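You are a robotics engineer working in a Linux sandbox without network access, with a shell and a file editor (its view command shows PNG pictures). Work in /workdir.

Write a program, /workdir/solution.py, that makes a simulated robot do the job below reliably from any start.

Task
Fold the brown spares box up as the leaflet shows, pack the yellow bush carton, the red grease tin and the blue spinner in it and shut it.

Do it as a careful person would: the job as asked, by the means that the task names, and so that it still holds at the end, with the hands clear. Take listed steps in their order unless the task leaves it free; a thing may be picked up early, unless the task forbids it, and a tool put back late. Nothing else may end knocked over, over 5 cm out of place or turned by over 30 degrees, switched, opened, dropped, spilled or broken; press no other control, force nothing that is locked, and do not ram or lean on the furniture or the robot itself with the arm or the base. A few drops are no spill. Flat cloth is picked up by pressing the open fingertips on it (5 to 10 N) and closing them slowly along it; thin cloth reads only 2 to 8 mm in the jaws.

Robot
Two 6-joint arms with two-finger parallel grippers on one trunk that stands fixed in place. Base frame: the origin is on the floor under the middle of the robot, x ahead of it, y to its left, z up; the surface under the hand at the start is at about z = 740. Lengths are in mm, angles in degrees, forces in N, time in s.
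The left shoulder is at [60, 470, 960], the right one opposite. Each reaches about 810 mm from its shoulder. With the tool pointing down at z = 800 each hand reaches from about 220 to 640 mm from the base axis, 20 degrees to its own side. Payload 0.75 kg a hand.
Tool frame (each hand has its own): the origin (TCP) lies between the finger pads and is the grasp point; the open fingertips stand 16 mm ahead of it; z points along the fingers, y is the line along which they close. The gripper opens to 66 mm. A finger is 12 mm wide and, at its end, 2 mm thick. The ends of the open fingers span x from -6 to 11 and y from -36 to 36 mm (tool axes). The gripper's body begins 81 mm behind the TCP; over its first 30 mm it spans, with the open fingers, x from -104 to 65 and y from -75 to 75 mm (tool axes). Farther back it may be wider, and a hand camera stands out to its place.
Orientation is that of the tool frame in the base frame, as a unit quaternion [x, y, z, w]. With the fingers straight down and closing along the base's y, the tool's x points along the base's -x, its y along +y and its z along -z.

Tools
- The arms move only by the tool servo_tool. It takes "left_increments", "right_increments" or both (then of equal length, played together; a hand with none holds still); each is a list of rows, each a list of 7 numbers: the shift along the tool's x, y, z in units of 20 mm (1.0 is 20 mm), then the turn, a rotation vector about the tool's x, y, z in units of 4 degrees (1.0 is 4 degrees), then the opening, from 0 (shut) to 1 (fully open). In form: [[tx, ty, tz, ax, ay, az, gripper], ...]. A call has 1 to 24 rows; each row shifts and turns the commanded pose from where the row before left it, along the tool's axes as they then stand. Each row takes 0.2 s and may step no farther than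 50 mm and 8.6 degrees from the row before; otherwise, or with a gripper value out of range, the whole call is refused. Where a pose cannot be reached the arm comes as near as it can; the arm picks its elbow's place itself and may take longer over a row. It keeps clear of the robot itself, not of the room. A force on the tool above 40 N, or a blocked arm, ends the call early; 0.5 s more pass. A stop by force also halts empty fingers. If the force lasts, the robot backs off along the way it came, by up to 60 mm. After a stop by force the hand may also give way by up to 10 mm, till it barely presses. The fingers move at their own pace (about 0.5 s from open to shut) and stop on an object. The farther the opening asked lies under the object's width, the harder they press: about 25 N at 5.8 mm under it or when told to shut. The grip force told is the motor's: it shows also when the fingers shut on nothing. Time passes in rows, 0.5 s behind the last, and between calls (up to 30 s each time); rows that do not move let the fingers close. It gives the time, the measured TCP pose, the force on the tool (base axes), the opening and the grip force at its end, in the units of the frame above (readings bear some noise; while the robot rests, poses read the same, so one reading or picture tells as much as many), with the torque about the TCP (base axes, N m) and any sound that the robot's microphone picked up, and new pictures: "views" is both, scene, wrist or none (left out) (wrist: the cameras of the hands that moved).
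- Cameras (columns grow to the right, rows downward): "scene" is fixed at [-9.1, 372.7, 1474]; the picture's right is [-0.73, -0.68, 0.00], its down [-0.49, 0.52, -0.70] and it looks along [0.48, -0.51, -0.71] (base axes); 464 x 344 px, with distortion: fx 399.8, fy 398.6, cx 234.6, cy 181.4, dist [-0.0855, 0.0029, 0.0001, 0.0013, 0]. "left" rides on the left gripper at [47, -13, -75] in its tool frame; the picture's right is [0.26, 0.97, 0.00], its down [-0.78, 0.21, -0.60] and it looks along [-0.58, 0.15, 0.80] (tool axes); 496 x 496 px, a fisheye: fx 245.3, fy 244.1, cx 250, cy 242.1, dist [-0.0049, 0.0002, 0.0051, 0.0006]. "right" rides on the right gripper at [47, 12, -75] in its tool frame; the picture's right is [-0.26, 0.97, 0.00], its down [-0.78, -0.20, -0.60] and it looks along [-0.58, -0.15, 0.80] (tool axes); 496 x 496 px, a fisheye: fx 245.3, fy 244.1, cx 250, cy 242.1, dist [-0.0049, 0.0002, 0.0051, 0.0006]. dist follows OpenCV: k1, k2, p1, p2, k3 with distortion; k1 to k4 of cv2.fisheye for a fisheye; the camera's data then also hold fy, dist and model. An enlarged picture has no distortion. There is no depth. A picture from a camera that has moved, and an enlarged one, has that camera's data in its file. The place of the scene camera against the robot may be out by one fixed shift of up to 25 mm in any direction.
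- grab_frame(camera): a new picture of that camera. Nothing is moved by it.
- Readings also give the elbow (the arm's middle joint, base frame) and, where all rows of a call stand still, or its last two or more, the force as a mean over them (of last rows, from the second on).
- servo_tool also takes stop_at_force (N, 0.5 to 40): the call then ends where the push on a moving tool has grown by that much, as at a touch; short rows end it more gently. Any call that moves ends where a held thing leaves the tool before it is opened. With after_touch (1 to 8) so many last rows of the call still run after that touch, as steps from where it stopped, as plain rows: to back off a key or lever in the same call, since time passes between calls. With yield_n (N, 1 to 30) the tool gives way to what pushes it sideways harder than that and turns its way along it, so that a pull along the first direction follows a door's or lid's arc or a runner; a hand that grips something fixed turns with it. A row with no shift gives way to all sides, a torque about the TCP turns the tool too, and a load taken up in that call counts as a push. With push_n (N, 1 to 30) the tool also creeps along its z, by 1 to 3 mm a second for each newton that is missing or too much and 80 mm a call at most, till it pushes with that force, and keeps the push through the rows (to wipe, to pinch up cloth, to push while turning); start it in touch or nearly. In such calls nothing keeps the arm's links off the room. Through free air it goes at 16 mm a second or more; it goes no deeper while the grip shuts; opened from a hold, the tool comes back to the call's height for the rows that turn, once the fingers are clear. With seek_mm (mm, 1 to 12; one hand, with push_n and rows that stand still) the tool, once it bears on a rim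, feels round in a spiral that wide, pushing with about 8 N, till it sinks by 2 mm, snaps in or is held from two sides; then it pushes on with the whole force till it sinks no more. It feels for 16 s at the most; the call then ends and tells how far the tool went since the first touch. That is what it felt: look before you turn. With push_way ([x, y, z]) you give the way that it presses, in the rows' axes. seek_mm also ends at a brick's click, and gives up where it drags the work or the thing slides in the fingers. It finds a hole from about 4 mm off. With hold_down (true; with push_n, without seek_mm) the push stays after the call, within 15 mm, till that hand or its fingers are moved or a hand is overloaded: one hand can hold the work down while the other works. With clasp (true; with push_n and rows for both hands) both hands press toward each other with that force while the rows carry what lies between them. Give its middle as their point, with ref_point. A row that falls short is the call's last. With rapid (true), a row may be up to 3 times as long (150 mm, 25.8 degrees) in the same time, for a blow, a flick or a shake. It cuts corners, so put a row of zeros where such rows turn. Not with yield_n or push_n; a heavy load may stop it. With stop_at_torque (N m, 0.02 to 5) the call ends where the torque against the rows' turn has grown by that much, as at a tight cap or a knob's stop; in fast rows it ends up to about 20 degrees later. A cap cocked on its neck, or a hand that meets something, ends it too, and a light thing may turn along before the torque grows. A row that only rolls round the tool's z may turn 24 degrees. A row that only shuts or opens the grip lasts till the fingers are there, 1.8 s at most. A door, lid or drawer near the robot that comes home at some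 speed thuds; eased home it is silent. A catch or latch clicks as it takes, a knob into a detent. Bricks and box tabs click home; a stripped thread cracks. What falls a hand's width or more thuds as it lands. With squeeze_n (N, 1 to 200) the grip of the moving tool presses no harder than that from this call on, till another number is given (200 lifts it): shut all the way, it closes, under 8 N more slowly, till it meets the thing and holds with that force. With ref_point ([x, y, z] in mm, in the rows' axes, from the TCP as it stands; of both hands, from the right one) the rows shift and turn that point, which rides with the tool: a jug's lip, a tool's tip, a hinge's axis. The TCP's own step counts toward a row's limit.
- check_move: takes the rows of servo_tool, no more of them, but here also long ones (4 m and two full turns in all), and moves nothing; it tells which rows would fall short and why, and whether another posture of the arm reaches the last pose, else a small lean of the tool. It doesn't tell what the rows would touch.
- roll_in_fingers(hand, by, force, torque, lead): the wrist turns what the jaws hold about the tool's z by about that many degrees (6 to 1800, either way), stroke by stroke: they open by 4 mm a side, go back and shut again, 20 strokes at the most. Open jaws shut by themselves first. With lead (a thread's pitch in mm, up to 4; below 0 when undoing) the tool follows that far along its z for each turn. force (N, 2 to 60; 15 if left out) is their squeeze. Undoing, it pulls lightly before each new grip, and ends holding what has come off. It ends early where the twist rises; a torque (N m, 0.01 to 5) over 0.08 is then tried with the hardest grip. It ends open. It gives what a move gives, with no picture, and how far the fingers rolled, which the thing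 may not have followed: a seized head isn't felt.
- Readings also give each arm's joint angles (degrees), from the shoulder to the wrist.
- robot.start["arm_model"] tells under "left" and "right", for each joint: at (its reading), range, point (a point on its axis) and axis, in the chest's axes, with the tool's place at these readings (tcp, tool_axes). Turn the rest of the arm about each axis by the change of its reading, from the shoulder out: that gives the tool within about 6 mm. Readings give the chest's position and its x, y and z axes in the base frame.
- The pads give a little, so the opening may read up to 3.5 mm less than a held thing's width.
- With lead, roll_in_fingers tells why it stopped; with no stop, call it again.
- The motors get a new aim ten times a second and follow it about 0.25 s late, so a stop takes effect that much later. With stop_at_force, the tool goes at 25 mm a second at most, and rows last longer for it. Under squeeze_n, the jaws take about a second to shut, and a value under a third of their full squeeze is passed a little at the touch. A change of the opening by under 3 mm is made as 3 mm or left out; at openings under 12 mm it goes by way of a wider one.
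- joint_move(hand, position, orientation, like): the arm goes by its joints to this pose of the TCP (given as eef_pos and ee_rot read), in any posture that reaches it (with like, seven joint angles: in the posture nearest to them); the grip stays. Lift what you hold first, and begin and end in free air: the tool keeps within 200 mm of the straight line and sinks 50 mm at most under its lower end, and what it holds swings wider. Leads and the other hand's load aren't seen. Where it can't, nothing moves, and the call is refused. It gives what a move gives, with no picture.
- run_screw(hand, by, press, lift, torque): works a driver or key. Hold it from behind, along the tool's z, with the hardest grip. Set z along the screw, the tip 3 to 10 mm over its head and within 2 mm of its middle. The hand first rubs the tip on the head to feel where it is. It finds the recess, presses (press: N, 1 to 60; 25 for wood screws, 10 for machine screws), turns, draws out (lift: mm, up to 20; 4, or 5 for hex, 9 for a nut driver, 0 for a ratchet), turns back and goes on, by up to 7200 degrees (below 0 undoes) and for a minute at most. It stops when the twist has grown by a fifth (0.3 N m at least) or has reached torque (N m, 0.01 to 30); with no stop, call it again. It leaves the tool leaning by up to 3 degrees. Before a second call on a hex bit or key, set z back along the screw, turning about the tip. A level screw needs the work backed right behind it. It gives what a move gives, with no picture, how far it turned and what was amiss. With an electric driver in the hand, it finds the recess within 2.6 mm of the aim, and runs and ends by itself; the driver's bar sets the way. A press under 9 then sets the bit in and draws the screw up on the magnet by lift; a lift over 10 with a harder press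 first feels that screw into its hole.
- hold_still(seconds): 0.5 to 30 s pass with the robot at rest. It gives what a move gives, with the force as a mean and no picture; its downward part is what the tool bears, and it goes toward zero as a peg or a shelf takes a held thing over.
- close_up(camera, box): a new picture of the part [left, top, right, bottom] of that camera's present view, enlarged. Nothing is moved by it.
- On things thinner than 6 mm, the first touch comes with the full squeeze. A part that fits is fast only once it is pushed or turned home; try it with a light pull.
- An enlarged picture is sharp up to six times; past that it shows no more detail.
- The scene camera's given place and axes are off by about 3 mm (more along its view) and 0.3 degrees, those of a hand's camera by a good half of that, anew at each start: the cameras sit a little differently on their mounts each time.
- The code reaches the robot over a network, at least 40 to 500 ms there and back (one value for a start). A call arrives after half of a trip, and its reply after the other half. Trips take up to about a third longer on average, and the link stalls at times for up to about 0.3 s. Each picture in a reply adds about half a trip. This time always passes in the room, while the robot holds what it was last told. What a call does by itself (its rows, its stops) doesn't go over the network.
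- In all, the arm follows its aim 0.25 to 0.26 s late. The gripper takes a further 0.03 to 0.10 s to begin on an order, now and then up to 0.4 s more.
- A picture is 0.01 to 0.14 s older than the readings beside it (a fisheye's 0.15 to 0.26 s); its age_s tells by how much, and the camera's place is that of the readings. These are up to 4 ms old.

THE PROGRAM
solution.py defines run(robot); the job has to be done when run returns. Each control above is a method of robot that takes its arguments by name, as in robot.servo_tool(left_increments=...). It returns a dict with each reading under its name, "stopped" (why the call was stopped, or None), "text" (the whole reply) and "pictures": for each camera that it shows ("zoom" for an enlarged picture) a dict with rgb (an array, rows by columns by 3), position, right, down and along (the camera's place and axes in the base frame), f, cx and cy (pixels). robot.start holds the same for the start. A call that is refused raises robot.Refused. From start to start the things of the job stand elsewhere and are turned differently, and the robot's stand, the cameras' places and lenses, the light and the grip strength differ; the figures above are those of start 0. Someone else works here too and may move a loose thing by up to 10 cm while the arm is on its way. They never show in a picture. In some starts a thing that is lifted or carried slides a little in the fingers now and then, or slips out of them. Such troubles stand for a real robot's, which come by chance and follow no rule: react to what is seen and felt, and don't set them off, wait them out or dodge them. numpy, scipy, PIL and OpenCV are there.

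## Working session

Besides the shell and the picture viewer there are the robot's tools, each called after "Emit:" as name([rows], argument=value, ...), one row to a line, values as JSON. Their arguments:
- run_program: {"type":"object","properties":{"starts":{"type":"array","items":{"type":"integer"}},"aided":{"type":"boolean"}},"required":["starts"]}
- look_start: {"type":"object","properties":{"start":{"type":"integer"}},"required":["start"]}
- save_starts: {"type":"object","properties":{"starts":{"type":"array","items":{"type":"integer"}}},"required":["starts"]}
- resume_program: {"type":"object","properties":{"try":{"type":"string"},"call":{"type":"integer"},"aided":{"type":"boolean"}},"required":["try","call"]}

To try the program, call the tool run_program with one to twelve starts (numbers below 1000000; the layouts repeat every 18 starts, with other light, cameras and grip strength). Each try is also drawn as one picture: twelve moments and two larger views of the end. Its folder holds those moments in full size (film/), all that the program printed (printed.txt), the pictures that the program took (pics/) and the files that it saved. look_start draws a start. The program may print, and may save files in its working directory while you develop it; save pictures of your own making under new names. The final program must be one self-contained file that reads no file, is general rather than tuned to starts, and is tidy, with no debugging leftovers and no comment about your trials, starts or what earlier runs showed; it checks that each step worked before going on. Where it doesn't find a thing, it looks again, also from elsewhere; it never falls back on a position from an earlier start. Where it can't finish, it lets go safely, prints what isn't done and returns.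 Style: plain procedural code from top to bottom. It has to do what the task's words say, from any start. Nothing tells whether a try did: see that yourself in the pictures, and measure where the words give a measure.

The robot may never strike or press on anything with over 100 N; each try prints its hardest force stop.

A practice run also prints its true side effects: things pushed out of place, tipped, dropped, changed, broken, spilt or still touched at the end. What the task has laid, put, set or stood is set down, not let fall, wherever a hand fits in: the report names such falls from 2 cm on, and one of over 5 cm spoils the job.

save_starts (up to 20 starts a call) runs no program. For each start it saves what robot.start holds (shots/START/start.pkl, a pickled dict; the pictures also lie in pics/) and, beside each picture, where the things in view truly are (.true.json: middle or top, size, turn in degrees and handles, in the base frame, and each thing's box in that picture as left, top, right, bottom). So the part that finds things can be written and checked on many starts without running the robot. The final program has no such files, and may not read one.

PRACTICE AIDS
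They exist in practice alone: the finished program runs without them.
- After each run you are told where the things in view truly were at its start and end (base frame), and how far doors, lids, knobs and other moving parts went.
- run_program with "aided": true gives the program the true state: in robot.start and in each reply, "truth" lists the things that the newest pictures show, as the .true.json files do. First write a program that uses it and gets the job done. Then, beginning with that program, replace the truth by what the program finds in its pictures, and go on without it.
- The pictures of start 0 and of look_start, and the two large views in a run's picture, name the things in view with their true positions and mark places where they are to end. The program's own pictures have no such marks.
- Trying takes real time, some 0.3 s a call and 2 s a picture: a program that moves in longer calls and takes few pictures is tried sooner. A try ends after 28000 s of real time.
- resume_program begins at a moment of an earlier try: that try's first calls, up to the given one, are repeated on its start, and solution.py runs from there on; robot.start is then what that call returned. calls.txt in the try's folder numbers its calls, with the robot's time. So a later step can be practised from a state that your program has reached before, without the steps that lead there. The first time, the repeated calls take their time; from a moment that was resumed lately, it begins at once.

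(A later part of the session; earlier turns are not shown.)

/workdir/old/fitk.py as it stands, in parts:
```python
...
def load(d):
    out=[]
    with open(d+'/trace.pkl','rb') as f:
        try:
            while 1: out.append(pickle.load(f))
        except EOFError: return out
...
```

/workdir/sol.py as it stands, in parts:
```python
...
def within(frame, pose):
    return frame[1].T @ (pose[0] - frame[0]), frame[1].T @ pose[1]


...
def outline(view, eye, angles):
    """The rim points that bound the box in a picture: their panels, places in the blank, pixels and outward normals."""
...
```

```bash
cd /workdir; cat src/e_fold.py src/f_run.py
```

```text
# ---------------------------------------------------------------- folding

SIDE_HEIGHT = 50.8
# A crease that was held for some seconds springs back to this share of its angle.
SET = 0.596


def on_panel(name, point, fingers, closing, changes):
    """A pose of the tip, given on the flat blank, as that panel carries it."""
    axes = np.column_stack([np.cross(closing, fingers), closing, fingers])
    return compose(panel_frames(angles_with(changes))[name], (vec(*point, 0), axes))


def crack_side(root, outward, axes):
    """Starts a side's crease: one fingertip bears on the floor while the other pinches the side's edge and lifts it."""
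    hinge, inset = np.cross(outward, Z), 11

    def pose(lean, opening):
        return pivot + rot(hinge, lean) @ outward * opening / 2, rot(hinge, lean) @ axes

    def closing_line():
        closing = tip('right')[1][:, 1]
        return closing * np.sign(closing @ outward)

    pivot = root - inset * outward + (HALF + 5 * abs(axes[2, 0])) * Z
    bearing = force_at(-outward * OPEN / 2, -26 * Z)
    position, tilted = pose(-1.7, OPEN)
    travel('right', position + 70 * Z, tilted, OPEN)
    settle('right', position + 4 * Z, tilted, repeats=4)
    along('right', [(position, tilted), (position, tilted, None, 0.3 * bearing), (position, tilted, None, bearing)], step=2)
    for _ in range(4):
        excess = -closing_line()[2] * OPEN - 1.9
        if abs(excess) < 0.45:
            break
        tilted = rot(hinge, 0.8 * np.degrees(excess / OPEN)) @ tilted
        to('right', position, tilted)
    pinch = SIDE_HEIGHT + inset - 0.5
    pivot = tip('right')[0] - closing_line() * OPEN / 2
    position = pose(-1.7, pinch)[0]
    to('right', position, tilted, 0, bearing + force_at(0 * Z, -3.2 * outward), squeeze_n=10, rest=4)
    if abs(gap('right') - pinch) < 6:
        pinch = gap('right')
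        pivot, inset = tip('right')[0] - closing_line() * pinch / 2, pinch - SIDE_HEIGHT + 0.5
        for lean in range(2, 35, 4):
            ease, turn = np.interp(lean, [14, 24], [1, 0.8]), rot(hinge, lean)
            position, tilted = pose(lean, inset * cos(lean) + np.sqrt(SIDE_HEIGHT ** 2 - (inset * sin(lean + 2)) ** 2) - 0.5)
            lifting = force_at(turn @ outward * OPEN / 2, turn @ (np.interp(lean, [-2, 12, 25], [0, 6, 3]) * Z - 4 * ease * outward))
            to('right', position, tilted, 0, bearing * ease + lifting, rest=0)
            if gap('right') < SIDE_HEIGHT - 1:
                break
    position = position + closing_line() * ((OPEN - pinch) / 2 + 1)
    ARM['right']['opening'] = OPEN
    along('right', [(position, tilted, OPEN, 0.3 * bearing), (position + 3 * Z, tilted, OPEN, 0 * Z),
                    (position - 20 * tilted[:, 2] + 10 * Z, tilted), (position + 60 * Z, axes)], squeeze_n=200)


def sweep_side(root, outward, axes, start, end, lean, dwell):
    """Gets one open finger under a raised side's edge and sweeps the side over."""
    hinge, opening = np.cross(outward, Z), 60
    depth = min(11, SIDE_HEIGHT * sin(start) - 3)

    def pose(fold):
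        turn = rot(hinge, fold)
        pad = turn @ outward * SIDE_HEIGHT - depth * (rot(hinge, -lean - 5) @ Z if fold < 85 - lean else turn @ outward)
        return (root + pad - HALF * turn @ Z - rot(hinge, -lean) @ outward * opening / 2 + 6 * abs(axes[2, 0]) * Z,
                rot(hinge, -lean) @ axes, opening)

    position, tilted, _ = pose(start)
    travel('right', position + 14 * outward + 60 * Z, tilted, opening)
    to('right', position + 14 * outward + 25 * Z, tilted)
    settle('right', position + 7 * outward, tilted, 1.2)
    to('right', position, tilted, step=3)
    folds = np.r_[np.arange(start, 45, 3), np.linspace(max(start, 45), end, int((end - max(start, 45)) / 6) + 2)]
    along('right', [(*pose(fold), rot(hinge, fold) @ (3 * Z - np.interp(fold, [30, 60], [5, 0]) * outward)) for fold in folds])
    if dwell:
        to('right', *pose(end))
        wait(dwell)
    along('right', [(*pose(fold), 0 * Z) for fold in np.linspace(end, 70, 8)] + [(pose(70)[0] + 45 * Z,)])


def fold_side(side):
    name = SIDE[side] + ' side'
    root, lean, spot, holder = (vec(81.5, -55, 0), 22, (-35, 50), -30) if side > 0 else (vec(-81.5, -45, 0), 8, (45, 50), -35)
    look('right')
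    press('left', vec(*spot, HALF), down(holder))
    look('right')
    end = 147
    for _ in range(9):
        start = angle(name)
        if start > 84:
            lift_off('left')
            return
        if start < 7:
            crack_side(root, side * X, down(lean, 90 * side))
            look('right', {name: 11})
        elif start < 45:
            sweep_side(root, side * X, down(lean + 4 * (side > 0), 90 * side), start, 120, 8, 0)
            look('right', {name: 58})
        else:
            sweep_side(root, side * X, down(lean + 4 * (side > 0), 90 * side), start, end, 1, 12)
            look('right', {name: 87})
            end = min(end + 5, 157)
    raise Trouble('the ' + name + ' does not stand')


def fold_sides():
    fold_side(-1)
    fold_side(1)


def fold_ear(hand, side, end):
    """Takes an ear from above, turns it well past its place, and lets it come back."""
    name = SIDE[side] + (' front ear' if end > 0 else ' back ear')

    def pose(fold):
        position, axes = on_panel(name, (side * 112.5, end * 119.5), -side * X, -end * Z, {name: fold})
        toward = within(BOX['frame'], (SHOULDER[hand], np.eye(3)))[0] - position
        return position, rot(np.cross(Z, toward), 3 * (side > 0)) @ axes

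    for _ in range(3):
        if angle(name) > 80:
            return
        position, axes = pose(angle(name))
        travel(hand, position + 70 * Z, axes, 30)
        settle(hand, position + 31 * Z, axes, 2)
        settle(hand, position, axes, repeats=1, step=10)
        grip(hand, 0, 16, 5)
        along(hand, [pose(fold) for fold in np.linspace(angle(name), 70, 10)])
        along(hand, [pose(fold) for fold in np.linspace(76, 149, 12)])
        wait(12)
        along(hand, [pose(fold) for fold in np.linspace(149, 88, 8)])
        grip(hand, 20, rows=2)
        to(hand, pose(88)[0] + 60 * Z)
        look(hand, {name: 88})
    need(angle(name) > 80, 'the ' + name + ' does not stay folded')


def fold_front_ears():
    look('left')
    press('right', vec(0, -62, HALF), down(38))
    look('left')
    fold_ear('left', -1, 1)
    fold_ear('left', 1, 1)
    lift_off('right')


def fold_back_ears():
    look('right')
    press('left', vec(0, 83, 50), down(-45, -90), 24)
    look('right')
    fold_ear('right', -1, -1)
    fold_ear('right', 1, -1)
    lift_off('left')


def slip_finger_under(hand, edge, end):
    """One hand tips the box up by its near side, so that the other gets a finger under the flat front or back."""
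    lifter, spot, lean, rise, tipping = ('right', -20, 22, 20, rot(Y, -2) @ rot(X, 3.5)) if end > 0 else ('left', -40, -15, 12, rot(X, -4))
    axes = down(-45 * end)
    lower = 30 * end * rot(X, -45 * end) @ Y
    travel(hand, vec(0, edge + 20 * end, 70) - lower, axes, 60)
    settle(hand, vec(0, edge + 15 * end, 4) - lower, axes, 1.5)
    fold = angle('near side')
    position, holding = vec(-81.5 - 28 * cos(fold), spot, 28 * sin(fold)), rot(Y, fold - 90) @ down(lean, 90 * end)
    travel(lifter, position + 70 * Z, holding, 30)
    settle(lifter, position + 35 * Z, holding, 2)
    settle(lifter, position, holding, repeats=1, step=10)
    grip(lifter, 0, 22, 5)
    need(1.5 < gap(lifter) < 8, 'the near side is not in the fingers')
    to(lifter, position + rise * Z, tipping @ holding, step=5, turn=1)
    to(hand, vec(0, edge - 19 * end, 4) - lower, axes, step=8)
    to(lifter, position, holding, step=5, turn=1)
    grip(lifter, 24, rows=2)
    to(lifter, position + 60 * Z)


def front_pad(folds, distance, clearance):
    """A point outside the inner wall, that far from its crease, and the wall's direction, for the front's three angles."""
    total = np.cumsum(folds)
    steps = zip((*total, total[2] - 90), (51.3, 6.8, distance, clearance))
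    return 86.5 * Y + sum(size * vec(0, cos(way), sin(way)) for way, size in steps), total[2]


def raise_front():
    def pose(folds, push):
        pad, way = front_pad(folds, 34, 2)
        lean = np.interp(folds[0], [30, 86], [-45, -5])
        return pad - 30 * rot(X, lean) @ Y, down(lean), 60, push * rot(X, way) @ Z

    slip_finger_under('left', 195, 1)
    look('right', {'front wall': 4})
    press('right', vec(0, -30, HALF), down(38))
    for folds in ((8, 14, 22, 32), (42, 54, 66), (76, 86)):
        along('left', [pose((fold, 6, 5), 2) for fold in folds])
    wait(5)
    along('left', [pose((fold, 0, 0), 0) for fold in (75, 60, 45, 38)])
    position, axes = tip('left')
    along('left', [(position - 40 * axes[:, 2],), (vec(0, 200, 150),)])


def roll_front():
    """Stands the front wall up against the ears and rolls its top and the inner wall over them."""
    def pose(folds, distance, lean, push, clearance=2.5, behind=np.inf):
        pad, way = front_pad(folds, distance, clearance)
        opening = min(60, behind - pad[1])
        return pad + opening / 2 * rot(X, -lean) @ Y, down(-lean), opening, push * rot(X, way) @ Z * [0, way < 200, 1]

    folds = [angle(name) for name in ('front wall', 'wall top', 'inner wall')]
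    position, axes = pose(folds, 38, 30, 0, 12)[:2]
    travel('left', vec(0, position[1] + 40, 150), axes, 60)
    to('left', position + 40 * Y + 20 * Z, axes)
    settle('left', position, axes, 1.5)
    along('left', [pose((folds[0] + (88 - folds[0]) * share, 5, 5), 38, 30 - 10 * share, 2.5) for share in np.linspace(0, 1, 5)])
    for top in (14, 24, 36, 50, 65, 80, 92):
        to('left', *pose((90, top, 12), np.interp(top, [30, 90], [38, 30]), np.interp(top, [14, 80], [20, 0]), 3.5))
    for stage in (((22, 28), (34, 28)), ((44, 30), (54, 32)), ((62, 34),)):
        along('left', [pose((90, 92, inner), distance, 0, 4, behind=89) for inner, distance in stage], squeeze_n=25)


def seat_front():
    """Pinches the double wall shut and slides the inner wall down till its tabs are in their slots."""
    def lean_by(lean):
        to('left', vec(0, 88, height) - gap('left') / 2 * rot(X, -lean) @ Y, down(-lean), 0, -5 * Z, rest=3)

    to('left', vec(0, 76, 14), down(), 0, -5 * Z, rest=4, squeeze_n=200)
    height = tip('left')[0][2]
    for lean in (3, 6, 9, 12, 15):
        lean_by(lean)
        if gap('left') < 12:
            break
    lean_by(6)
    lean_by(0)
    to('left', vec(0, 83.1, height), down(), 0, -5 * Z, squeeze_n=9, rest=3)
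    for force in (12, 19):
        if LINK['clicks'] < 2:
            to('left', vec(0, 83.1, tip('left')[0][2] - 1), down(), 0, -force * Z, rest=2)
    to('left', load=0 * Z)
    grip('left', 16, 9, 3)
    grip('left', 30, rows=3)
    to('left', vec(0, 83, 110))
    for x, force in ((0, 22), (-45, 26), (45, 26)):
        if LINK['clicks'] < 2:
            press('left', vec(x, 82, 54), down(0, -90), force)
            lift_off('left')


def fold_front():
    look('left')
    raise_front()
    look('left', {'front wall': 45, 'wall top': 3, 'inner wall': 3})
    need(angle('front wall') > 25, 'the front wall did not rise')
    LINK['clicks'] = 0
    roll_front()
    seat_front()
    need(LINK['clicks'] >= 2, 'the tabs of the inner wall did not click into their slots')
    look('left', {'front wall': 90, 'wall top': 83, 'inner wall': 96})
    need(angle('front wall') + angle('wall top') + angle('inner wall') > 258, 'the inner wall did not stay down')
    lift_off('right')


def fold_back():
    def pose(fold, push):
        lean = np.interp(fold, [30, 90], [45, 35])
        normal = vec(0, sin(fold), cos(fold))
        pad = -86.5 * Y + 238 * vec(0, -cos(fold), sin(fold)) + normal * (push * np.interp(fold, [0, 17, 90], [0, -40, -25]) - 2)
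        return pad + 30 * rot(X, lean) @ Y, down(lean), 60, push * normal

    look('right')
    slip_finger_under('right', -344, -1)
    look('left', {'back wall': 2})
    press('left', vec(0, 20, HALF), down(-22))
    for folds in ((20, 26, 34, 44), (54, 66, 78), (88, 97, 102)):
        along('right', [pose(fold, 1) for fold in folds])
    wait(12)
    along('right', [pose(fold, 0) for fold in (80, 70, 60, 50, 44)])
    position, axes = tip('right')
    along('right', [(position - 50 * axes[:, 2],), (vec(0, -340, 280),)])
    BOX['lid is up'] = True
    look('right', {'back wall': 38})
    need(angle('back wall') > 25, 'the back wall did not rise')


def fold_wing(side):
    """Takes a wing from the lid's end and turns it well past square, with a fresh grip half way."""
    name = SIDE[side] + ' wing'
    backs, first_slant, slant, end = ((45, 58), 12, 33, 159) if side > 0 else ((60, 55), 22, 33, 159)

    def pose(fold, back, slant):
        return on_panel(name, (side * 113, -271), vec(sin(-side * slant), cos(slant), 0), Z, {name: fold, 'back wall': back, 'lid': 0})

    start, back = angle(name), angle('back wall')
    position, axes = pose(start, back, 0 if start < 50 else slant)
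    travel('right', position - 120 * axes[:, 2], axes, 44)
    settle('right', position - 70 * axes[:, 2], axes, 2)
    to('right', position, axes, step=15)
    if start < 50:
        along('right', [(*pose(start, back + (backs[0] - back) * share, first_slant * share), 44 - 34 * share) for share in np.linspace(0, 1, 5)])
        settle('right', *pose(start, backs[0], first_slant), repeats=1)
        grip('right', 0, 20)
        along('right', [pose(fold, backs[0], first_slant) for fold in np.linspace(start, 76, 11)])
        along('right', [(*pose(70, backs[0], first_slant), 8), pose(70, backs[0], slant)])
        settle('right', *pose(70, backs[0], slant), repeats=1)
    grip('right', 0)
    for folds in (np.linspace(76, 130, 9), (136, 142, 148), (152, end)):
        along('right', [pose(fold, np.interp(fold, [76, 150], backs), slant) for fold in folds])
    wait(9)
    along('right', [pose(end * (1 - 0.4 * share), backs[1] + (back + 6 - backs[1]) * share, slant) for share in np.linspace(0, 1, 9)])
    grip('right', 30, rows=2)
    position, axes = tip('right')
    to('right', position - 100 * axes[:, 2])
    look('right', {name: 92, 'back wall': back})


def fold_tuck():
    def pose(fold, back):
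        return on_panel('tuck flap', (0, -328), vec(sin(15), cos(15), 0), Z, {'tuck flap': fold, 'back wall': back, 'lid': 0})

    start, back, end, low = angle('tuck flap'), angle('back wall'), 132, 26
    position, axes = pose(start, back)
    travel('right', position - 90 * axes[:, 2], axes, 44)
    settle('right', position - 30 * axes[:, 2], axes, 2)
    to('right', position, axes, step=15)
    grip('right', 0, 20)
    along('right', [pose(fold, back) for fold in np.linspace(start, 80, 12)])
    along('right', [pose(80 + (end - 80) * share, back + (low - back) * share) for share in np.linspace(0, 1, 9)])
    wait(8)
    along('right', [pose(end * (1 - 0.4 * share), low + (back + 4 - low) * share) for share in np.linspace(0, 1, 8)])
    grip('right', 30, rows=2)
    position, axes = tip('right')
    to('right', position - 50 * axes[:, 2])
    look('right', {'tuck flap': 78, 'back wall': back})


def hold_by_front():
    press('left', vec(0, 85, 53), down(-35), 24)


def fold_lid_flaps():
    for side in (1, -1):
        for _ in range(3):
            if angle(SIDE[side] + ' wing') < 88:
                fold_wing(side)
        need(angle(SIDE[side] + ' wing') >= 88, 'the ' + SIDE[side] + ' wing does not stay folded')
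    lift_off('left')
    hold_by_front()
    for _ in range(3):
        if angle('tuck flap') < 68:
            fold_tuck()
    need(angle('tuck flap') >= 68, 'the tuck flap does not stay folded')


def shut_lid():
    """The right hand pushes the lid over; the left guides the tuck flap in behind the front wall."""
    def pose(back, lid, push=1.0, clearance=2):
        origin, axes = panel_frames(angles_with({'back wall': back, 'lid': lid}))['lid']
        return (origin + axes @ vec(0, -273, -clearance), down(np.interp(back + lid, [40, 90, 130, 180], [84, 62, 48, 35])),
                0, push * axes @ Z)

    look('left')
    hold_by_front()
    look('right')
    back = angle('back wall')
    position, axes = pose(back, 0, 0, 14)[:2]
    travel('right', vec(0, -350, 260), down(55), 0)
    travel('right', position - 80 * Y + 20 * Z, axes)
    along('right', [(position - 60 * Y, axes), (position, axes)])
    along('right', [pose(fold, 0) for fold in np.linspace(back, 88, 9)])
    for folds in ((8, 16, 26), (32, 36), (40, 44), (48, 52)):
        along('right', [pose(90, fold, 1.5) for fold in folds])
    to('left', load=0 * Z)
    along('left', [(vec(0, 100, 65),), (vec(0, 108, 82), down(-60))])
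    along('right', [pose(90, fold, 1.5) for fold in (60, 70)])
    to('left', vec(0, 70, 80), down(-60), step=8)
    move({'left': [(vec(0, 74, 62), down(-60))], 'right': [pose(90, 78, 2)]}, step=5)
    to('left', vec(0, 130, 90), down(-60))
    for fold in (83, 87):
        to('right', *pose(90, fold, 2))
    to('right', tip('right')[0] + 30 * Z, load=0 * Z, step=5)
    BOX['lid is up'] = False
    rest('left')
    look('right', {'back wall': 89, 'lid': 91, 'tuck flap': 88})
    need(angle('back wall') + angle('lid') > 174, 'the lid did not stay down')


# ---------------------------------------------------------------- the job

def let_go():
    """Frees both hands from whatever they hold or press on, and takes them to their resting places."""
    for hand in HANDS:
        ARM[hand]['carries'] = None
        to(hand, load=0 * Z)
        grip(hand, min(gap(hand) + 14, OPEN))
        position, axes = tip(hand, ROOM)
        position = position - 45 * axes[:, 2]
        along(hand, [(position,), (vec(*position[:2], max(position[2], REST_POSE[hand][0][2] - 60)),)], frame=ROOM)
        rest(hand)


STEPS = [('finding the blank', get_bearings),
         ('clearing the board', clear_the_board),
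         ('bringing the blank within reach', place_blank),
         ('folding the sides', fold_sides),
         ('folding the front ears', fold_front_ears),
         ('folding the front wall', fold_front),
         ('folding the back ears', fold_back_ears),
         ('folding the back wall', fold_back),
         ('folding the wings and the tuck flap', fold_lid_flaps),
         ('packing the three things', pack_things),
         ('shutting the lid', shut_lid)]


def begin(robot):
    LINK.update(robot=robot, reply=robot.start, clicks=0)
    BOX.update({'frame': flat_pose(420, -150, 0, FLOOR), 'angles': dict.fromkeys(PANELS, 0.0), 'lid is up': False})
    for store in (SIGHTS, TOUCHES, PLACES, SEEN, PARKED):
        store.clear()
    for hand in HANDS:
        ARM[hand] = {'command': reading(hand), 'anchored': False, 'opening': OPEN, 'load': np.zeros(6), 'carries': None,
                     'errors': np.zeros(len(ERROR_SPREAD))}


def attempt(words, step):
    """Does a step, up to three times. Tells whether it worked."""
    for _ in range(3):
        try:
            step()
            return True
        except (Trouble, LINK['robot'].Refused) as trouble:
            print(f'While {words}: {trouble}.')
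        for _ in range(3):
            try:
                let_go()
                break
            except (Trouble, LINK['robot'].Refused) as trouble:
                print(f'While letting go: {trouble}.')
    return False


def run(robot):
    begin(robot)
    for index, (words, step) in enumerate(STEPS):
        if not attempt(words, step):
            print('Not done: ' + ', '.join(words for words, _ in STEPS[index:]) + '.')
            return
    for hand in HANDS:
        rest(hand)
    print('The box is folded, packed and shut.')
```

```bash
cd /workdir; cat harness.py setrun.sh build.sh rep.sh tv5.py; ls; ls runs | tail -20
```

```text
"""development wrapper: logging, truth, saved views, resume"""
import sys, os, pickle, traceback, time, types, json
import numpy as np
np.set_printoptions(precision=1, suppress=True, linewidth=220)
if not os.path.exists('sol_used.py'): open('sol_used.py','w').write(open('/workdir/sol.py').read())
P=types.ModuleType('sol'); exec(compile(open('sol_used.py').read(),'sol_used.py','exec'),P.__dict__)
D=dict(told={},n=0,seen={},truth={},offset=None,views=0)
SHORT={'right side':'sN','left side':'sF','right front ear':'eNF','left front ear':'eFF','right back ear':'eNB','left back ear':'eFB','front wall':'fw','wall top':'top','inner wall':'in','back wall':'bk','lid':'lid','right lid wing':'wN','left lid wing':'wF','lid flap':'tk'}
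LONG={k:k.replace('right','near').replace('left','far').replace('lid wing','wing').replace('lid flap','tuck flap') for k in SHORT}
BRIEF={LONG[k]:v for k,v in SHORT.items()}
STORES=('ARM','BOX','SIGHTS','TOUCHES','PLACES','SEEN','PARKED')
def log(*a):
    with open('log.txt','a') as f: print(*a,file=f)
def note(r):
    if r.get('truth'):
        D['truth']={t['name'].replace('brown spares box ','').replace('brown spares ',''):t for t in r['truth']}; D['seen'].update(D['truth'])
def true_frame():
    T=D['truth']
    if 'box' not in T: return None
    b=T['box']; A=[0]; B=[complex(*b['centre'][:2])]; ys=[np.radians(b['yaw']%360-180)]
    for k,uv,z in(('right side',-81.5,1j),('left side',81.5,-1j),('front wall',86.5j,1),('back wall',-86.5j,-1)):
        if k in T: A.append(uv); B.append(complex(*T[k]['pivot'][:2])); ys.append(np.angle(complex(*T[k]['axis'][:2])/z))
    A=np.array(A); B=np.array(B); y=np.mean(ys)
    if len(A)>3: y=(y+np.angle(((B-B.mean())*np.conj(A-A.mean())).sum()))/2
    t=(B-np.exp(1j*y)*A).mean(); return P.flat_pose(t.real,t.imag,np.degrees(y),P.FLOOR)
def own_frame():
    F=true_frame()
    return F if F is None or D['offset'] is None else P.compose(D['offset'],F)
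def true_angles(): return {LONG[k]:t['now'] for k,t in {**D['seen'],**D['truth']}.items() if k in LONG}
def brief():
    T=D['truth']; F=own_frame(); s=''
    if F is not None:
        w=P.within(P.BOX['frame'],F); s=f"box{w[0][0]:.0f},{w[0][1]:.0f},{P.heading(w[1]):.0f}"+(f" t{T['box']['tilt']}" if T.get('box',{}).get('tilt') else '')
    ch={k:t['now'] for k,t in T.items() if k in SHORT and abs(t['now']-D.setdefault('told',{}).get(k,0))>=1.5}; D['told'].update(ch)
    return s+' '+' '.join(f"{SHORT[k]}={v:.0f}" for k,v in sorted(ch.items()))
def where(): return '>'.join(f.name for f in traceback.extract_stack() if f.filename=='sol_used.py' and f.name not in('run','attempt','move','to','along','play','call','wait')).split('>',1)[-1]
def _grid(x,y,z,s=14): return np.array(np.meshgrid(*[np.linspace(a,b,int((b-a)/s)+2) for a,b in(x,y,z)])).reshape(3,-1).T
BODY=np.vstack([_grid((-30,30),(-75,75),(-125,-81)),_grid((-112,0),(-25,25),(-150,-84)),_grid((30,65),(-35,35),(-130,-70)),_grid((-35,35),(-35,35),(-230,-125))])
def cloud(t,R,g):
    f=[[x*np.interp(b,[0,62,97],[5,31,31])+3.5*(b<10),s*(g/2+y),16-b] for b in range(0,97,8) for x in(-1,0,1) for s in(-1,1) for y in(b*.087,min(2+b*.45,26))]
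    return t-R@P.TIP+np.vstack([f,BODY])@R.T
def patch(name):
    def deco(f):
        old=getattr(P,name); setattr(P,name,lambda *a,**k:f(old,*a,**k))
    return deco
@patch('call')
def _(old,control,**k):
    b={h:P.reading(h) for h in P.HANDS}; r=old(control,**k); D['n']+=1; note(r)
    if control=='joint_move': log('   >> anchor',k['hand'],P.difference(P.reading(k['hand']),b[k['hand']]))
    with open('trace.pkl','ab') as f:
        for h in P.HANDS:
            if h+'_increments' in k: a=P.ARM[h]; pickle.dump(dict(n=D['n'],hand=h,rows=k[h+'_increments'],cmd=a['command'],read=P.reading(h),before=b[h],load=a['load'],anchored=a['anchored'],stopped=r['stopped'],carries=a['carries'],F=r[h+'_ft_force'],where=where()),f)
    ex=[l for l in r['text'].split('\n') if control=='servo_tool' and l and not l.startswith(('left_','right_','time','chest','left joints','right joints','stops so far'))]
    if ex: log('   >>',D['n'],' | '.join(ex)[:160])
    return r
@patch('commands_for')
def _(old,h,path):
    from scipy.spatial import cKDTree
    o='left' if h=='right' else 'right'; t=cKDTree(cloud(*P.tip(o,P.ROOM),P.gap(o))); cl=[cloud(*w[:3]) for w in path[::3]+path[-1:]]
    m=min(t.query(c[::3])[0].min() for c in cl); b=np.vstack([c[-len(BODY):] for c in cl]); J=np.array([P.posture(h,w[:2]) for w in path[::2]+path[-1:]])
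    w=[f'{n}={v:.0f}' for n,v,bad in(('hands',m,m<15),('low',b[:,2].min()-748,b[:,2].min()<758),('plat',np.r_[999,b[b[:,2]<838,0]].min(),np.r_[999,b[b[:,2]<838,0]].min()<195),
       ('Lmax',J[:,0].max(),J[:,0].max()>580),('Lmin',J[:,0].min(),J[:,0].min()<235),('fr',abs(J[:,1]).max(),abs(J[:,1]).max()>170),('pitch',J[:,2].max(),J[:,2].max()>122),('pitch',J[:,2].min(),J[:,2].min()<10),('roll',abs(J[:,3]).max(),abs(J[:,3]).max()>173)) if bad]
    if w: log('   !!',h,where(),*w)
    D.setdefault('goal',{})[h]=path[-1]
    return old(h,path)
def status(h):
    p,R=P.tip(h); e=P.BOX['frame'][1].T@(P.tip(h,P.ROOM)[0]-D['goal'][h][0]); r=P.LINK['reply']
    log(D['n'],where(),h[0],p.round(),'e',e,'Fz',round(r[h+'_ft_force'][2]),'g',P.gap(h),'|',brief())
@patch('move')
def _(old,w,*a,**k):
    try: old(w,*a,**k)
    finally:
        for h in w: status(h)
@patch('grip')
def _(old,h,*a,**k): old(h,*a,**k); status(h)
@patch('picture')
def _(old,h):
    v=old(h); D['views']+=1; v['id']=D['n']
    pickle.dump(dict(view={k:(x.astype(np.uint8) if k=='clear' else x) for k,x in v.items()},where=where(),frame=P.BOX['frame'],angles=dict(P.BOX['angles']),own=own_frame(),true=true_angles(),now=D['truth'],offset=D['offset'],arm=P.ARM[h]),open(f'view_{D["n"]:04d}.pkl','wb'))
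    return v
@patch('solve_errors')
def _(old):
    m=old(); F=true_frame()
    if F is not None: G=P.BOX['frame']; R=G[1]@F[1].T; D['offset']=(G[0]-R@F[0],R)
    log('## cal',m,*[P.ARM[h]['errors'] for h in P.HANDS],'off',None if F is None else P.difference(P.BOX['frame'],F)[[0,1,5]])
    pickle.dump((P.SIGHTS,P.TOUCHES,P.PLACES,F),open('sights.pkl','wb')); return m
@patch('measure')
def _(old,view,expected):
    pickle.dump(expected,open(f'expect_{view["id"]:04d}.pkl','wb')); F=own_frame(); A=true_angles(); ok=True
    if D['use']!='truth': ok=old(view,expected)
    elif F is not None: P.BOX['frame']=F; P.BOX['angles'].update({**expected,**{k:A[k] for k in A if k not in expected or any(LONG[t]==k for t in D['truth'] if t in LONG)}})
    B=P.BOX['angles']; G=P.BOX['frame']
    log('## look',view['id'],view['hand'][0],ok,G[0][:2],round(P.heading(G[1]),1),'err',None if F is None else P.difference(G,F)[[0,1,5]],' '.join(f"{BRIEF[k]}={B[k]:.0f}"+(f"({A[k]:.0f})" if k in A and abs(A[k]-B[k])>1.5 else '') for k in BRIEF if k in expected or k in A and abs(A[k]-B[k])>2.5))
    return ok
@patch('spot_thing')
def _(old,view,name,mid,half):
    r=old(view,name,mid,half); t=D['truth'].get(name)
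    if r is not None or half[0]<200: log('## spot',view['id'],name,None if r is None else (r[0].round(),round(r[1])),*(['err',r[0]-t['centre'],round((r[1]-t['yaw']+90)%180-90) if 'carton' in name else '','tilt',t['tilt']] if t and r is not None else []))
    return r
@patch('let_go')
def _(old):
    e=sys.exc_info(); log('## LET GO')
    if D['strict']: raise SystemError('strict')
    old()
@patch('need')
def _(old,ok,why):
    if not ok: log('## TROUBLE',D['n'],where(),why)
    old(ok,why)
@patch('attempt')
def _(old,words,step):
    k=[s[0] for s in P.STEPS].index(words)
    if k<D['first']: return True
    pickle.dump(({s:getattr(P,s) for s in STORES},D),open(f'state_{k}.pkl','wb')); log('== step',k,words,'call',D['n'],'t',P.LINK['reply']['time'],'cpu',round(time.process_time()))
    if k>D['last']: raise SystemError('last')
    return old(words,step)
@patch('begin')
def _(old,robot):
    old(robot); note(robot.start)
    if D['resume']:
        opts={k:D[k] for k in('use','strict','first','last','resume')}; st,d=pickle.load(open(f'/workdir/runs/{D["resume"]}/state_{D["first"]}.pkl','rb')); D.update(d); D.update(opts)
        for s,v in st.items():
            x=getattr(P,s); x.clear(); x.update(v) if isinstance(x,dict) else x.extend(v)
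P.print=lambda *a:(print(*a),log('## PRINT',*a))
def main(robot,use='vision',strict=False,first=0,last=99,resume=None):
    """resume: run number; the start is taken from this folder's name"""
    if resume: resume=f'{resume:03d}_'+os.path.basename(os.getcwd()).split('_')[1]
    D.update(use=use,strict=strict,first=first,last=last,resume=resume)
    try: P.run(robot)
    except Exception as e: log('## EXC',repr(e),[f'{x.name}:{x.lineno}' for x in traceback.extract_tb(e.__traceback__) if x.filename=='sol_used.py' or not isinstance(e,SystemError)][-6:])
    log('== end',D['n'],P.LINK['reply']['time'],'cpu',round(time.process_time()),' '.join(f'{BRIEF[k]}={v:.0f}' for k,v in true_angles().items()))
sh /workdir/build.sh; printf "import os, sys; os.environ['OMP_NUM_THREADS']=os.environ['OPENBLAS_NUM_THREADS']='1'; sys.path.insert(0,'/workdir')\nimport harness\ndef run(robot): harness.main(robot,$1)\n" > /workdir/solution.py; python3 -c "import sys; sys.path.insert(0,'/workdir'); import sol"
cat /workdir/src/[a-z]_*.py > /workdir/sol.py
# rep.sh run [pattern] [lines]
for d in /workdir/runs/$1_*; do echo "--- ${d##*/}"; grep -E "${2:-^(## (TROUBLE|EXC|PRINT)|== end|   )}" $d/log.txt | sed -E 's/ +/ /g' | uniq | cut -c1-${4:-200} | tail -${3:-12}; done
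"""tv5.py RUNGLOB...: measure() run along the saved looks of a run, against truth"""
import sys,glob,pickle,time; from sol import *; import sol
from PIL import Image
np.set_printoptions(precision=1,suppress=True,linewidth=220)
S=dict(zip(list(PANELS)[1:],'sN sF eNF eFF eNB eFB fw top in bk lid wN wF tk'.split())); ims=[]; Q=[]
old=sol.best_fit
def bf(*a): r=old(*a); Q.append(r[2]); return r
sol.best_fit=bf
for r in sorted(sum((glob.glob(f'runs/{a}') for a in sys.argv[1:]),[])):
    E=[]; print(r); first=True; t=time.time()
    for f in sorted(glob.glob(f'{r}/expect_*.pkl')):
        e=pickle.load(open(f,'rb')); d=pickle.load(open(f.replace('expect_','view_'),'rb')); v=d['view']; v['clear']=np.float32(v['clear']); ARM[v['hand']]=d['arm']
        if first or 'square' in d['where'] or not any(d['angles'].values()) and not e: BOX.update(frame=d['frame'],angles=dict(d['angles'])); first=False
        Q.clear(); ok=measure(v,e); err=difference(BOX['frame'],d['own'])[[0,1,5]]; A=BOX['angles']; E.append(err)
        T={k.replace('right','near').replace('left','far').replace('lid wing','wing').replace('lid flap','tuck flap'):x['now'] for k,x in d['now'].items() if 'now' in x}
        bad={S[k]:f'{A[k]:.0f}({T[k]:.0f})' for k in S if k in T and abs(A[k]-T[k])>(3 if k in e else 4.5) and k not in('wall top','inner wall')}
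        if not ok or bad or abs(err*[1,1,2.5]).max()>2 or Q[0]<.75:
            print('  ',v['id'],v['hand'][0],d['where'][:14],ok,np.array(Q)*100,err,*[f'{k}={x}' for k,x in bad.items()])
            im=v['rgb'].copy(); im[v['clear']==0]=im[v['clear']==0]*.6
            for p in outline(v,within(BOX['frame'],v['eye']),A)[2]: im[int(p[1]+.5),int(p[0]+.5)]=(0,255,0)
            cv2.putText(im,f"{r[5:]} {v['id']}",(35,14),0,.42,(255,255,255),1); ims.append(im[:330,30:470])
    if E: print('   mean',np.mean(E,0),'std',np.std(E,0),len(E),round(time.time()-t))
ims=ims[:12]; ims+=[np.zeros((330,440,3),np.uint8)]*(-len(ims)%4)
if ims: Image.fromarray(np.vstack([np.hstack(ims[i:i+4]) for i in range(0,len(ims),4)])).save('v.png')
__pycache__
build.sh
dev.py
fake.py
harness.py
last.sh
m0.png
m1.png
old
pics
rect.png
rep.sh
runs
setrun.sh
shots
sol.py
solution.py
src
start0
sv.py
tc.py
tf.py
tile.py
tv1.py
tv2.py
tv3.py
tv4.py
tv5.py
v.png
085_start2
086_start0
086_start1
086_start2
086_start3
086_start6
086_start7
087_start1
087_start11
087_start2
087_start5
088_start1
088_start11
088_start2
089_start0
089_start1
089_start10
089_start14
089_start2
089_start5
```

```bash
cd /workdir; sh build.sh; OMP_NUM_THREADS=1 python3 tv5.py 089_start14 | cut -c1-170; grep "## look" runs/089_start14/log.txt | cut -c1-110
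```

```text
runs/089_start14
   150 r square_blank>l True [38.5 99.1] [-0.4 -0.3  0.4]
   265 r fold_side>look True [99.4] [0.  0.8 0.1] sN=15(19)
   290 r fold_side>look True [69.1 68.6] [-0.7 -0.6  0.3] eNF=0(-10) eNB=0(-10)
   295 r fold_side>look True [72.9 72.3] [-0.7 -0.9  0.2] eNF=0(-10) eNB=0(-10)
   306 r fold_side>look True [73.7 17.2] [-0.6 -0.8  0.3] eNF=0(-10) eNB=0(-10)
   326 r fold_side>look True [73.  62.6] [-0.3 -0.6 -0.1] eNF=0(-10) eNB=0(-10)
   339 r fold_side>look True [76.9] [1.3 1.3 0.3] sF=62(55) eNF=0(-10) eNB=0(-10)
   353 r fold_side>look True [70.6 45.9] [1.1 0.7 0.1] sF=87(83) eNF=0(-10) eNB=0(-10)
   367 r fold_side>look True [71.6 47.7] [1.1 0.9 0.2] sF=89(85) eNF=0(-10) eFF=0(-7) eNB=0(-10) eFB=0(-7)
   372 l look True [72.4 72.6] [0.5 0.4 0.1] eNF=0(-10) eFF=0(-7) eNB=0(-10) eFB=0(-7)
   383 l look True [79.2] [-0.2  0.3  0.1] eNF=0(-10) eFF=0(-7) eNB=0(-10) eFB=0(-7)
   398 l fold_ear>look True [77.8] [-0.6  0.1  0.1] eNF=70(87) eFF=0(-7) eNB=0(-10) eFB=0(-7)
   413 l fold_ear>look True [77.6] [-0.5  0.   0.2] eNF=70(87) eNB=0(-10) eFB=0(-7)
   418 l look True [79.8] [-0.7  0.   0.2] eNF=70(87) eNB=0(-10) eFB=0(-7)
   435 r raise_front>lo True [75.8] [-0.   0.7  0.3] eNF=70(87) eNB=0(-10) eFB=0(-7) fw=8(3)
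   452 l look True [71.8 71.9] [-0.7 -0.8  0.2] eNF=70(89) eNB=0(-10) eFB=0(-7)
   482 l look True [58.2 61. ] [ -3.3 -10.7  -0.1] sN=84(89) eNF=70(90) eNB=0(-10) eFB=0(-7) fw=77(90)
   487 r look True [65.1 64.8] [ -3.8 -10.4  -0.2] sN=84(89) eNF=70(90) eNB=0(-10) eFB=0(-7) fw=77(90)
   495 r look True [60.7 62.9] [ -3.3 -12.2  -0.2] sN=84(89) eNF=70(91) eNB=0(-10) eFB=0(-7) fw=77(90)
   510 r fold_ear>look True [57.4 61.1] [ -1.5 -10.    0.4] sN=84(89) eNF=70(90) eFB=0(-7) fw=77(90)
   524 r fold_ear>look False [54.3 47.5] [-2.5 -9.8  0.4] sN=84(89) eNF=70(90) eFB=0(88) fw=77(90)
   529 r look True [56.8 51.3] [ -4.1 -10.6   0.1] sN=84(89) eNF=70(90) eFB=0(88) fw=77(90)
   546 l look True [56.2 54.3] [ -5.3 -10.6  -0.2] sN=84(89) eNF=71(90) fw=77(90)
   560 r look True [37.7 68.6] [-2.2  1.2  0.4] sN=84(89) eNF=71(90) eFB=0(88) fw=77(90)
   584 r fold_wing>look True [67.8 70.4] [ 1.2  0.9 -0.5] sN=84(89) eNF=71(90) eFB=0(88) fw=77(90)
   605 r fold_wing>look True [66.8 68.5] [ 1.5  2.3 -0.4] eNF=71(90) eFB=0(88) fw=77(90)
   627 r fold_tuck>look True [83.6] [ 0.1 -2.5 -0.1] eNF=71(90) eFB=0(88) fw=78(90)
   633 l look False [54.9 53.4] [ 0.1 -2.5 -0.1] eNF=71(90) eFB=0(88) fw=78(90)
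   663 l look False [51.7 52.4] [ 0.1 -2.5 -0.1] eNF=71(90) eFB=0(88) fw=78(90)
   669 l look False [54.8 52.6] [ 0.1 -2.5 -0.1] eNF=71(90) eFB=0(88) fw=78(90)
   696 l look False [52.  52.9] [ 0.1 -2.5 -0.1] eNF=71(90) eFB=0(88) fw=78(90)
   702 l look True [55.9 52.2] [ 1.7 -9.  -0. ] eNF=71(90) eFB=0(88) fw=79(90)
   731 l look False [52.6 52.4] [ 1.7 -9.  -0. ] eNF=71(90) eFB=0(88) fw=79(90)
   737 l look True [55.3 55.1] [ 1.8 -9.5 -0. ] eNF=71(90) eFB=0(88) fw=79(90)
   748 r look True [82.6] [-0.2 -6.4  0.1] eNF=70(90) eFB=0(88) fw=79(90)
   769 r look True [61.9 65.5] [ 7.  -9.2  0.2] eFB=0(90)
   mean [-0.3 -3.   0.1] std [2.  4.5 0.2] 42 28
## look 128 r True [410.6 -51.6] 0.2 err [0. 0. 0.] 
## look 139 r True [396.  -47.7] -1.0 err [0. 0. 0.] 
## look 150 r True [398.7  -3.4] -0.3 err [0. 0. 0.] 
## look 217 r True [397.2  -3. ] 0.1 err [0. 0. 0.] 
## look 226 r True [397.2  -2.8] 0.1 err [0. 0. 0.] 
## look 244 r True [397.2  -3. ] 0.1 err [0. 0. 0.] sN=6
## look 265 r True [397.2  -3. ] 0.1 err [0. 0. 0.] sN=19
## look 276 r True [397.8  -3. ] 0.1 err [0. 0. 0.] sN=58
## look 290 r True [398.2  -3. ] 0.1 err [0. 0. 0.] sN=86
## look 295 r True [398.2  -3. ] 0.1 err [0. 0. 0.] 
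## look 306 r True [398.2  -3. ] 0.1 err [0. 0. 0.] 
## look 326 r True [396.8  -2.8] 0.1 err [0. 0. 0.] sF=12
## look 339 r True [393.6  -4. ] -1.6 err [0. 0. 0.] sF=55
## look 353 r True [393.4  -3.6] -1.7 err [0. 0. 0.] sF=83
## look 367 r True [393.   -3.8] -1.8 err [0. 0. 0.] sF=85
## look 372 l True [393.   -3.8] -1.8 err [0. 0. 0.] 
## look 383 l True [393.4  -3.6] -1.7 err [0. 0. 0.] 
## look 398 l True [393.4  -3.4] -1.7 err [0. 0. 0.] eNF=87
## look 413 l True [393.  -3.] -1.5 err [0. 0. 0.] eFF=88
## look 418 l True [393.  -3.] -1.5 err [0. 0. 0.] 
## look 435 r True [392.6  -4.6] -1.7 err [0. 0. 0.] fw=3
## look 452 l True [392.2  -6.4] -1.8 err [0. 0. 0.] fw=46 top=1 in=1
## look 482 l True [390.2  -6.8] -1.2 err [0. 0. 0.] fw=90 top=80 in=99
## look 487 r True [390.2  -6.8] -1.2 err [0. 0. 0.] 
## look 495 r True [390.2  -6.8] -1.2 err [0. 0. 0.] 
## look 510 r True [391.4  -7.4] -1.7 err [0. 0. 0.] eNB=89
## look 524 r True [392.4  -7.6] -1.7 err [0. 0. 0.] eFB=88
## look 529 r True [392.4  -7.6] -1.7 err [0. 0. 0.] 
## look 546 l True [393.3  -5.9] -1.1 err [0. 0. 0.] bk=2
## look 560 r True [392.6  -4.2] -1.5 err [0. 0. 0.] bk=39
## look 584 r True [390.6  -3.6] -1.7 err [0. 0. 0.] bk=38 wF=92
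## look 605 r True [391.4  -3.4] -1.0 err [0. 0. 0.] bk=39 wN=92
## look 627 r True [390.6  -2.6] -1.0 err [0. 0. 0.] bk=39 tk=77
## look 633 l True [390.6  -2.6] -1.0 err [0. 0. 0.] 
## look 663 l True [390.6  -2.6] -1.0 err [0. 0. 0.] 
## look 669 l True [390.6  -2.6] -1.0 err [0. 0. 0.] 
## look 696 l True [390.6  -2.6] -1.0 err [0. 0. 0.] 
## look 702 l True [390.6  -2.6] -1.0 err [0. 0. 0.] 
## look 731 l True [390.6  -2.6] -1.0 err [0. 0. 0.] 
## look 737 l True [390.6  -2.6] -1.0 err [0. 0. 0.] 
## look 748 r True [390.6  -2.6] -1.0 err [0. 0. 0.] 
## look 769 r True [390.7  -1.9] -0.6 err [0. 0. 0.] bk=87 lid=90 tk=89
```

```bash
cd /workdir; cat tv4.py; python3 tv4.py 089_start14 290 339 353 398 413 452 482 487 524 560 633 769
```

```text
"""tv4.py RUN_startS [ids]: the views of look() with the true outline"""
import sys,glob,pickle; from sol import *
from PIL import Image
ims=[]; r=sys.argv[1]
for f in sorted(glob.glob(f'runs/{r}/expect_*.pkl')):
    e=pickle.load(open(f,'rb')); d=pickle.load(open(f.replace('expect_','view_'),'rb')); v=d['view']; v['clear']=np.float32(v['clear'])
    if (v['id'] not in map(int,sys.argv[2:])) if sys.argv[2:] else not e: continue
    A={**d['angles'],**d['true']}; im=v['rgb'].copy(); im[v['clear']==0]=im[v['clear']==0]*.6
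    for p in outline(v,within(d['own'],v['eye']),A)[2]: im[int(p[1]+.5),int(p[0]+.5)]=(0,255,0)
    cv2.putText(im,f"{v['id']} "+' '.join(f'{k[:9]}={A[k]:.0f}' for k in e),(5,14),0,.42,(255,255,255),1); ims.append(im[:330,30:470])
ims+=[ims[0]*0]*(-len(ims)%4)
Image.fromarray(np.vstack([np.hstack(ims[i:i+4]) for i in range(0,len(ims),4)])).save('v.png')
```

View /workdir/v.png

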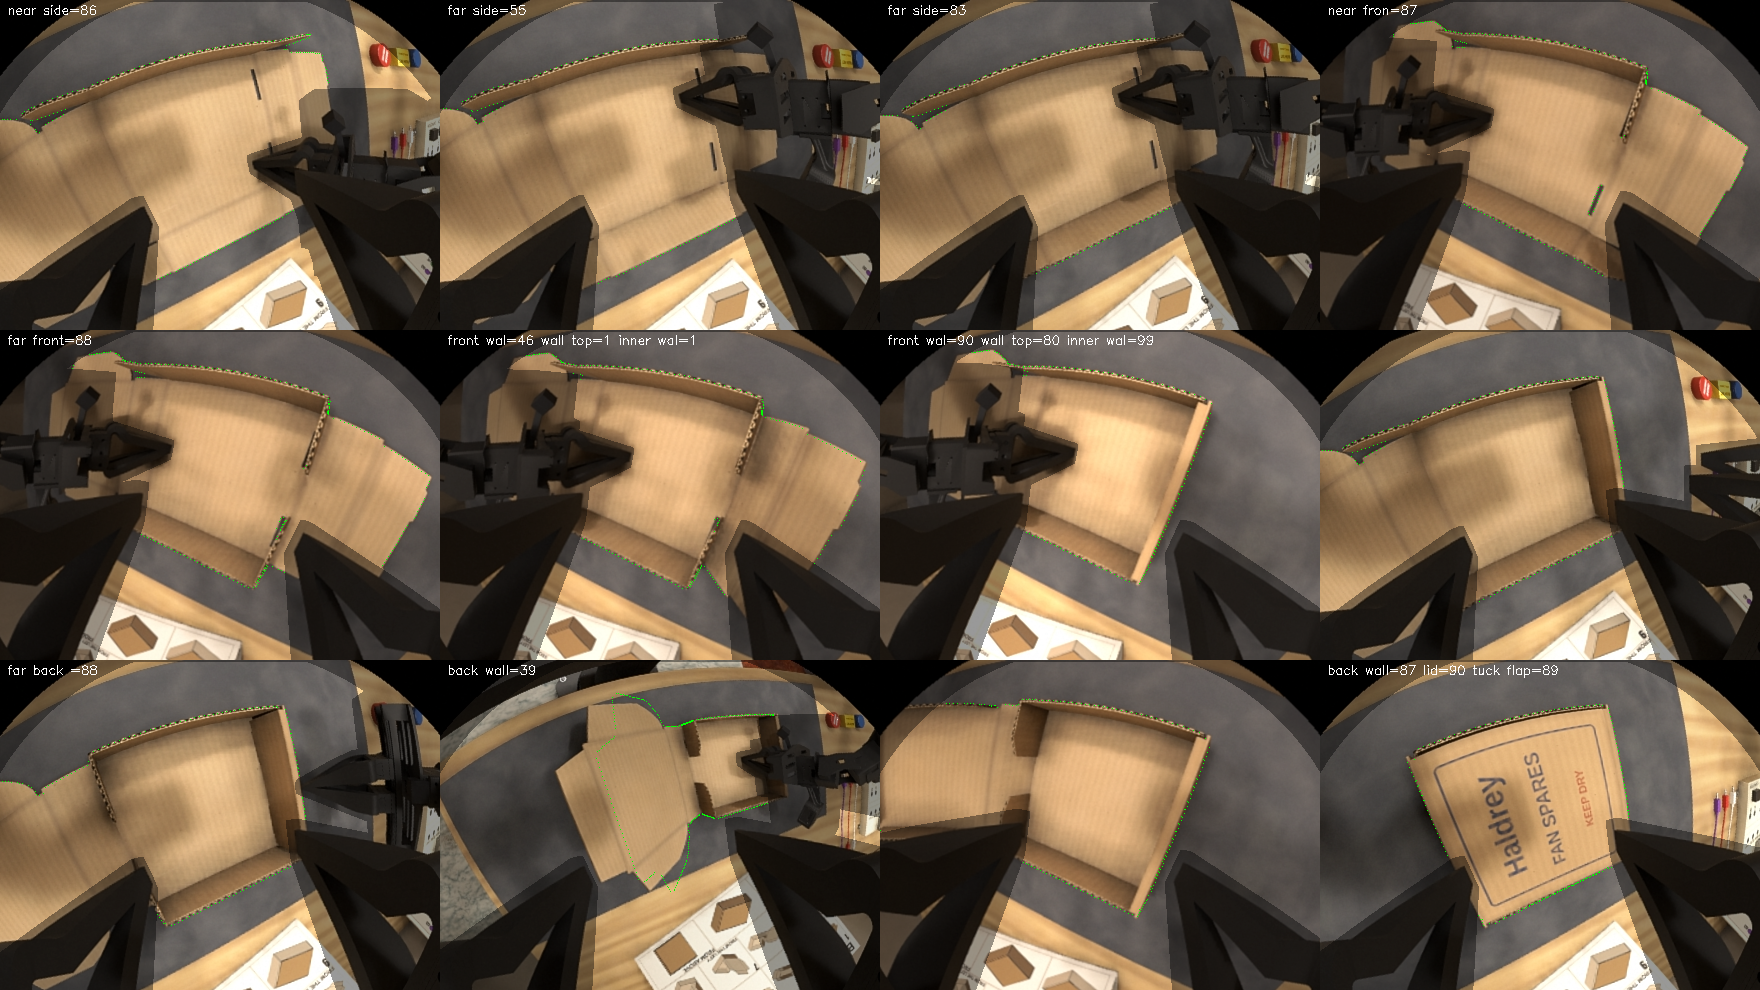

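```bash
cd /workdir; cat > tz.py <<'E'
"""tz.py RUN id x0 y0 w h zoom ...: zoomed crops with the true outline"""
import sys,glob,pickle; from sol import *
from PIL import Image
ims=[]
for a in sys.argv[1:]:
    r,i,x,y=a.split(','); i,x,y=int(i),int(x),int(y); w,h,z=110,70,5
    d=pickle.load(open(f'runs/{r}/view_{i:04d}.pkl','rb')); v=d['view']; v['clear']=np.float32(v['clear'])
    A={**d['angles'],**d['true']}; im=cv2.resize(v['rgb'][y:y+h,x:x+w],None,fx=z,fy=z,interpolation=cv2.INTER_CUBIC)
    for p in outline(v,within(d['own'],v['eye']),A)[2]: cv2.circle(im,(int((p[0]-x+.5)*z),int((p[1]-y+.5)*z)),1,(0,255,0),-1)
    ims.append(im)
ims+=[ims[0]*0]*(-len(ims)%3)
Image.fromarray(np.vstack([np.hstack(ims[i:i+3]) for i in range(0,len(ims),3)])).save('v.png')
E
python3 tz.py 089_start14,290,80,50 089_start14,353,170,210 089_start14,413,280,50 089_start14,413,220,200 089_start14,482,270,40 089_start14,524,130,200; python3 - <<'E'
import pickle
d=pickle.load(open('/workdir/runs/089_start14/view_0560.pkl','rb')); print(d['true']); print(list(d['now']))
E
```

```text
{'inner wall': 98.8, 'wall top': 80.3, 'front wall': 89.5, 'near front ear': 89.6, 'far front ear': 89.6, 'near side': 89.2, 'near back ear': 89.1, 'back wall': 39.0, 'lid': 13.7, 'far back ear': 87.9, 'near wing': 0.1, 'far wing': 0.0, 'far side': 91.1, 'tuck flap': 1.5}
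['box', 'yellow bush carton', 'inside', 'red grease tin', 'blue spinner', 'inner wall', 'front wall', 'wall top', 'left front ear', 'right front ear', 'left side', 'right side', 'left back ear', 'black work board', 'right back ear', 'back wall']
```

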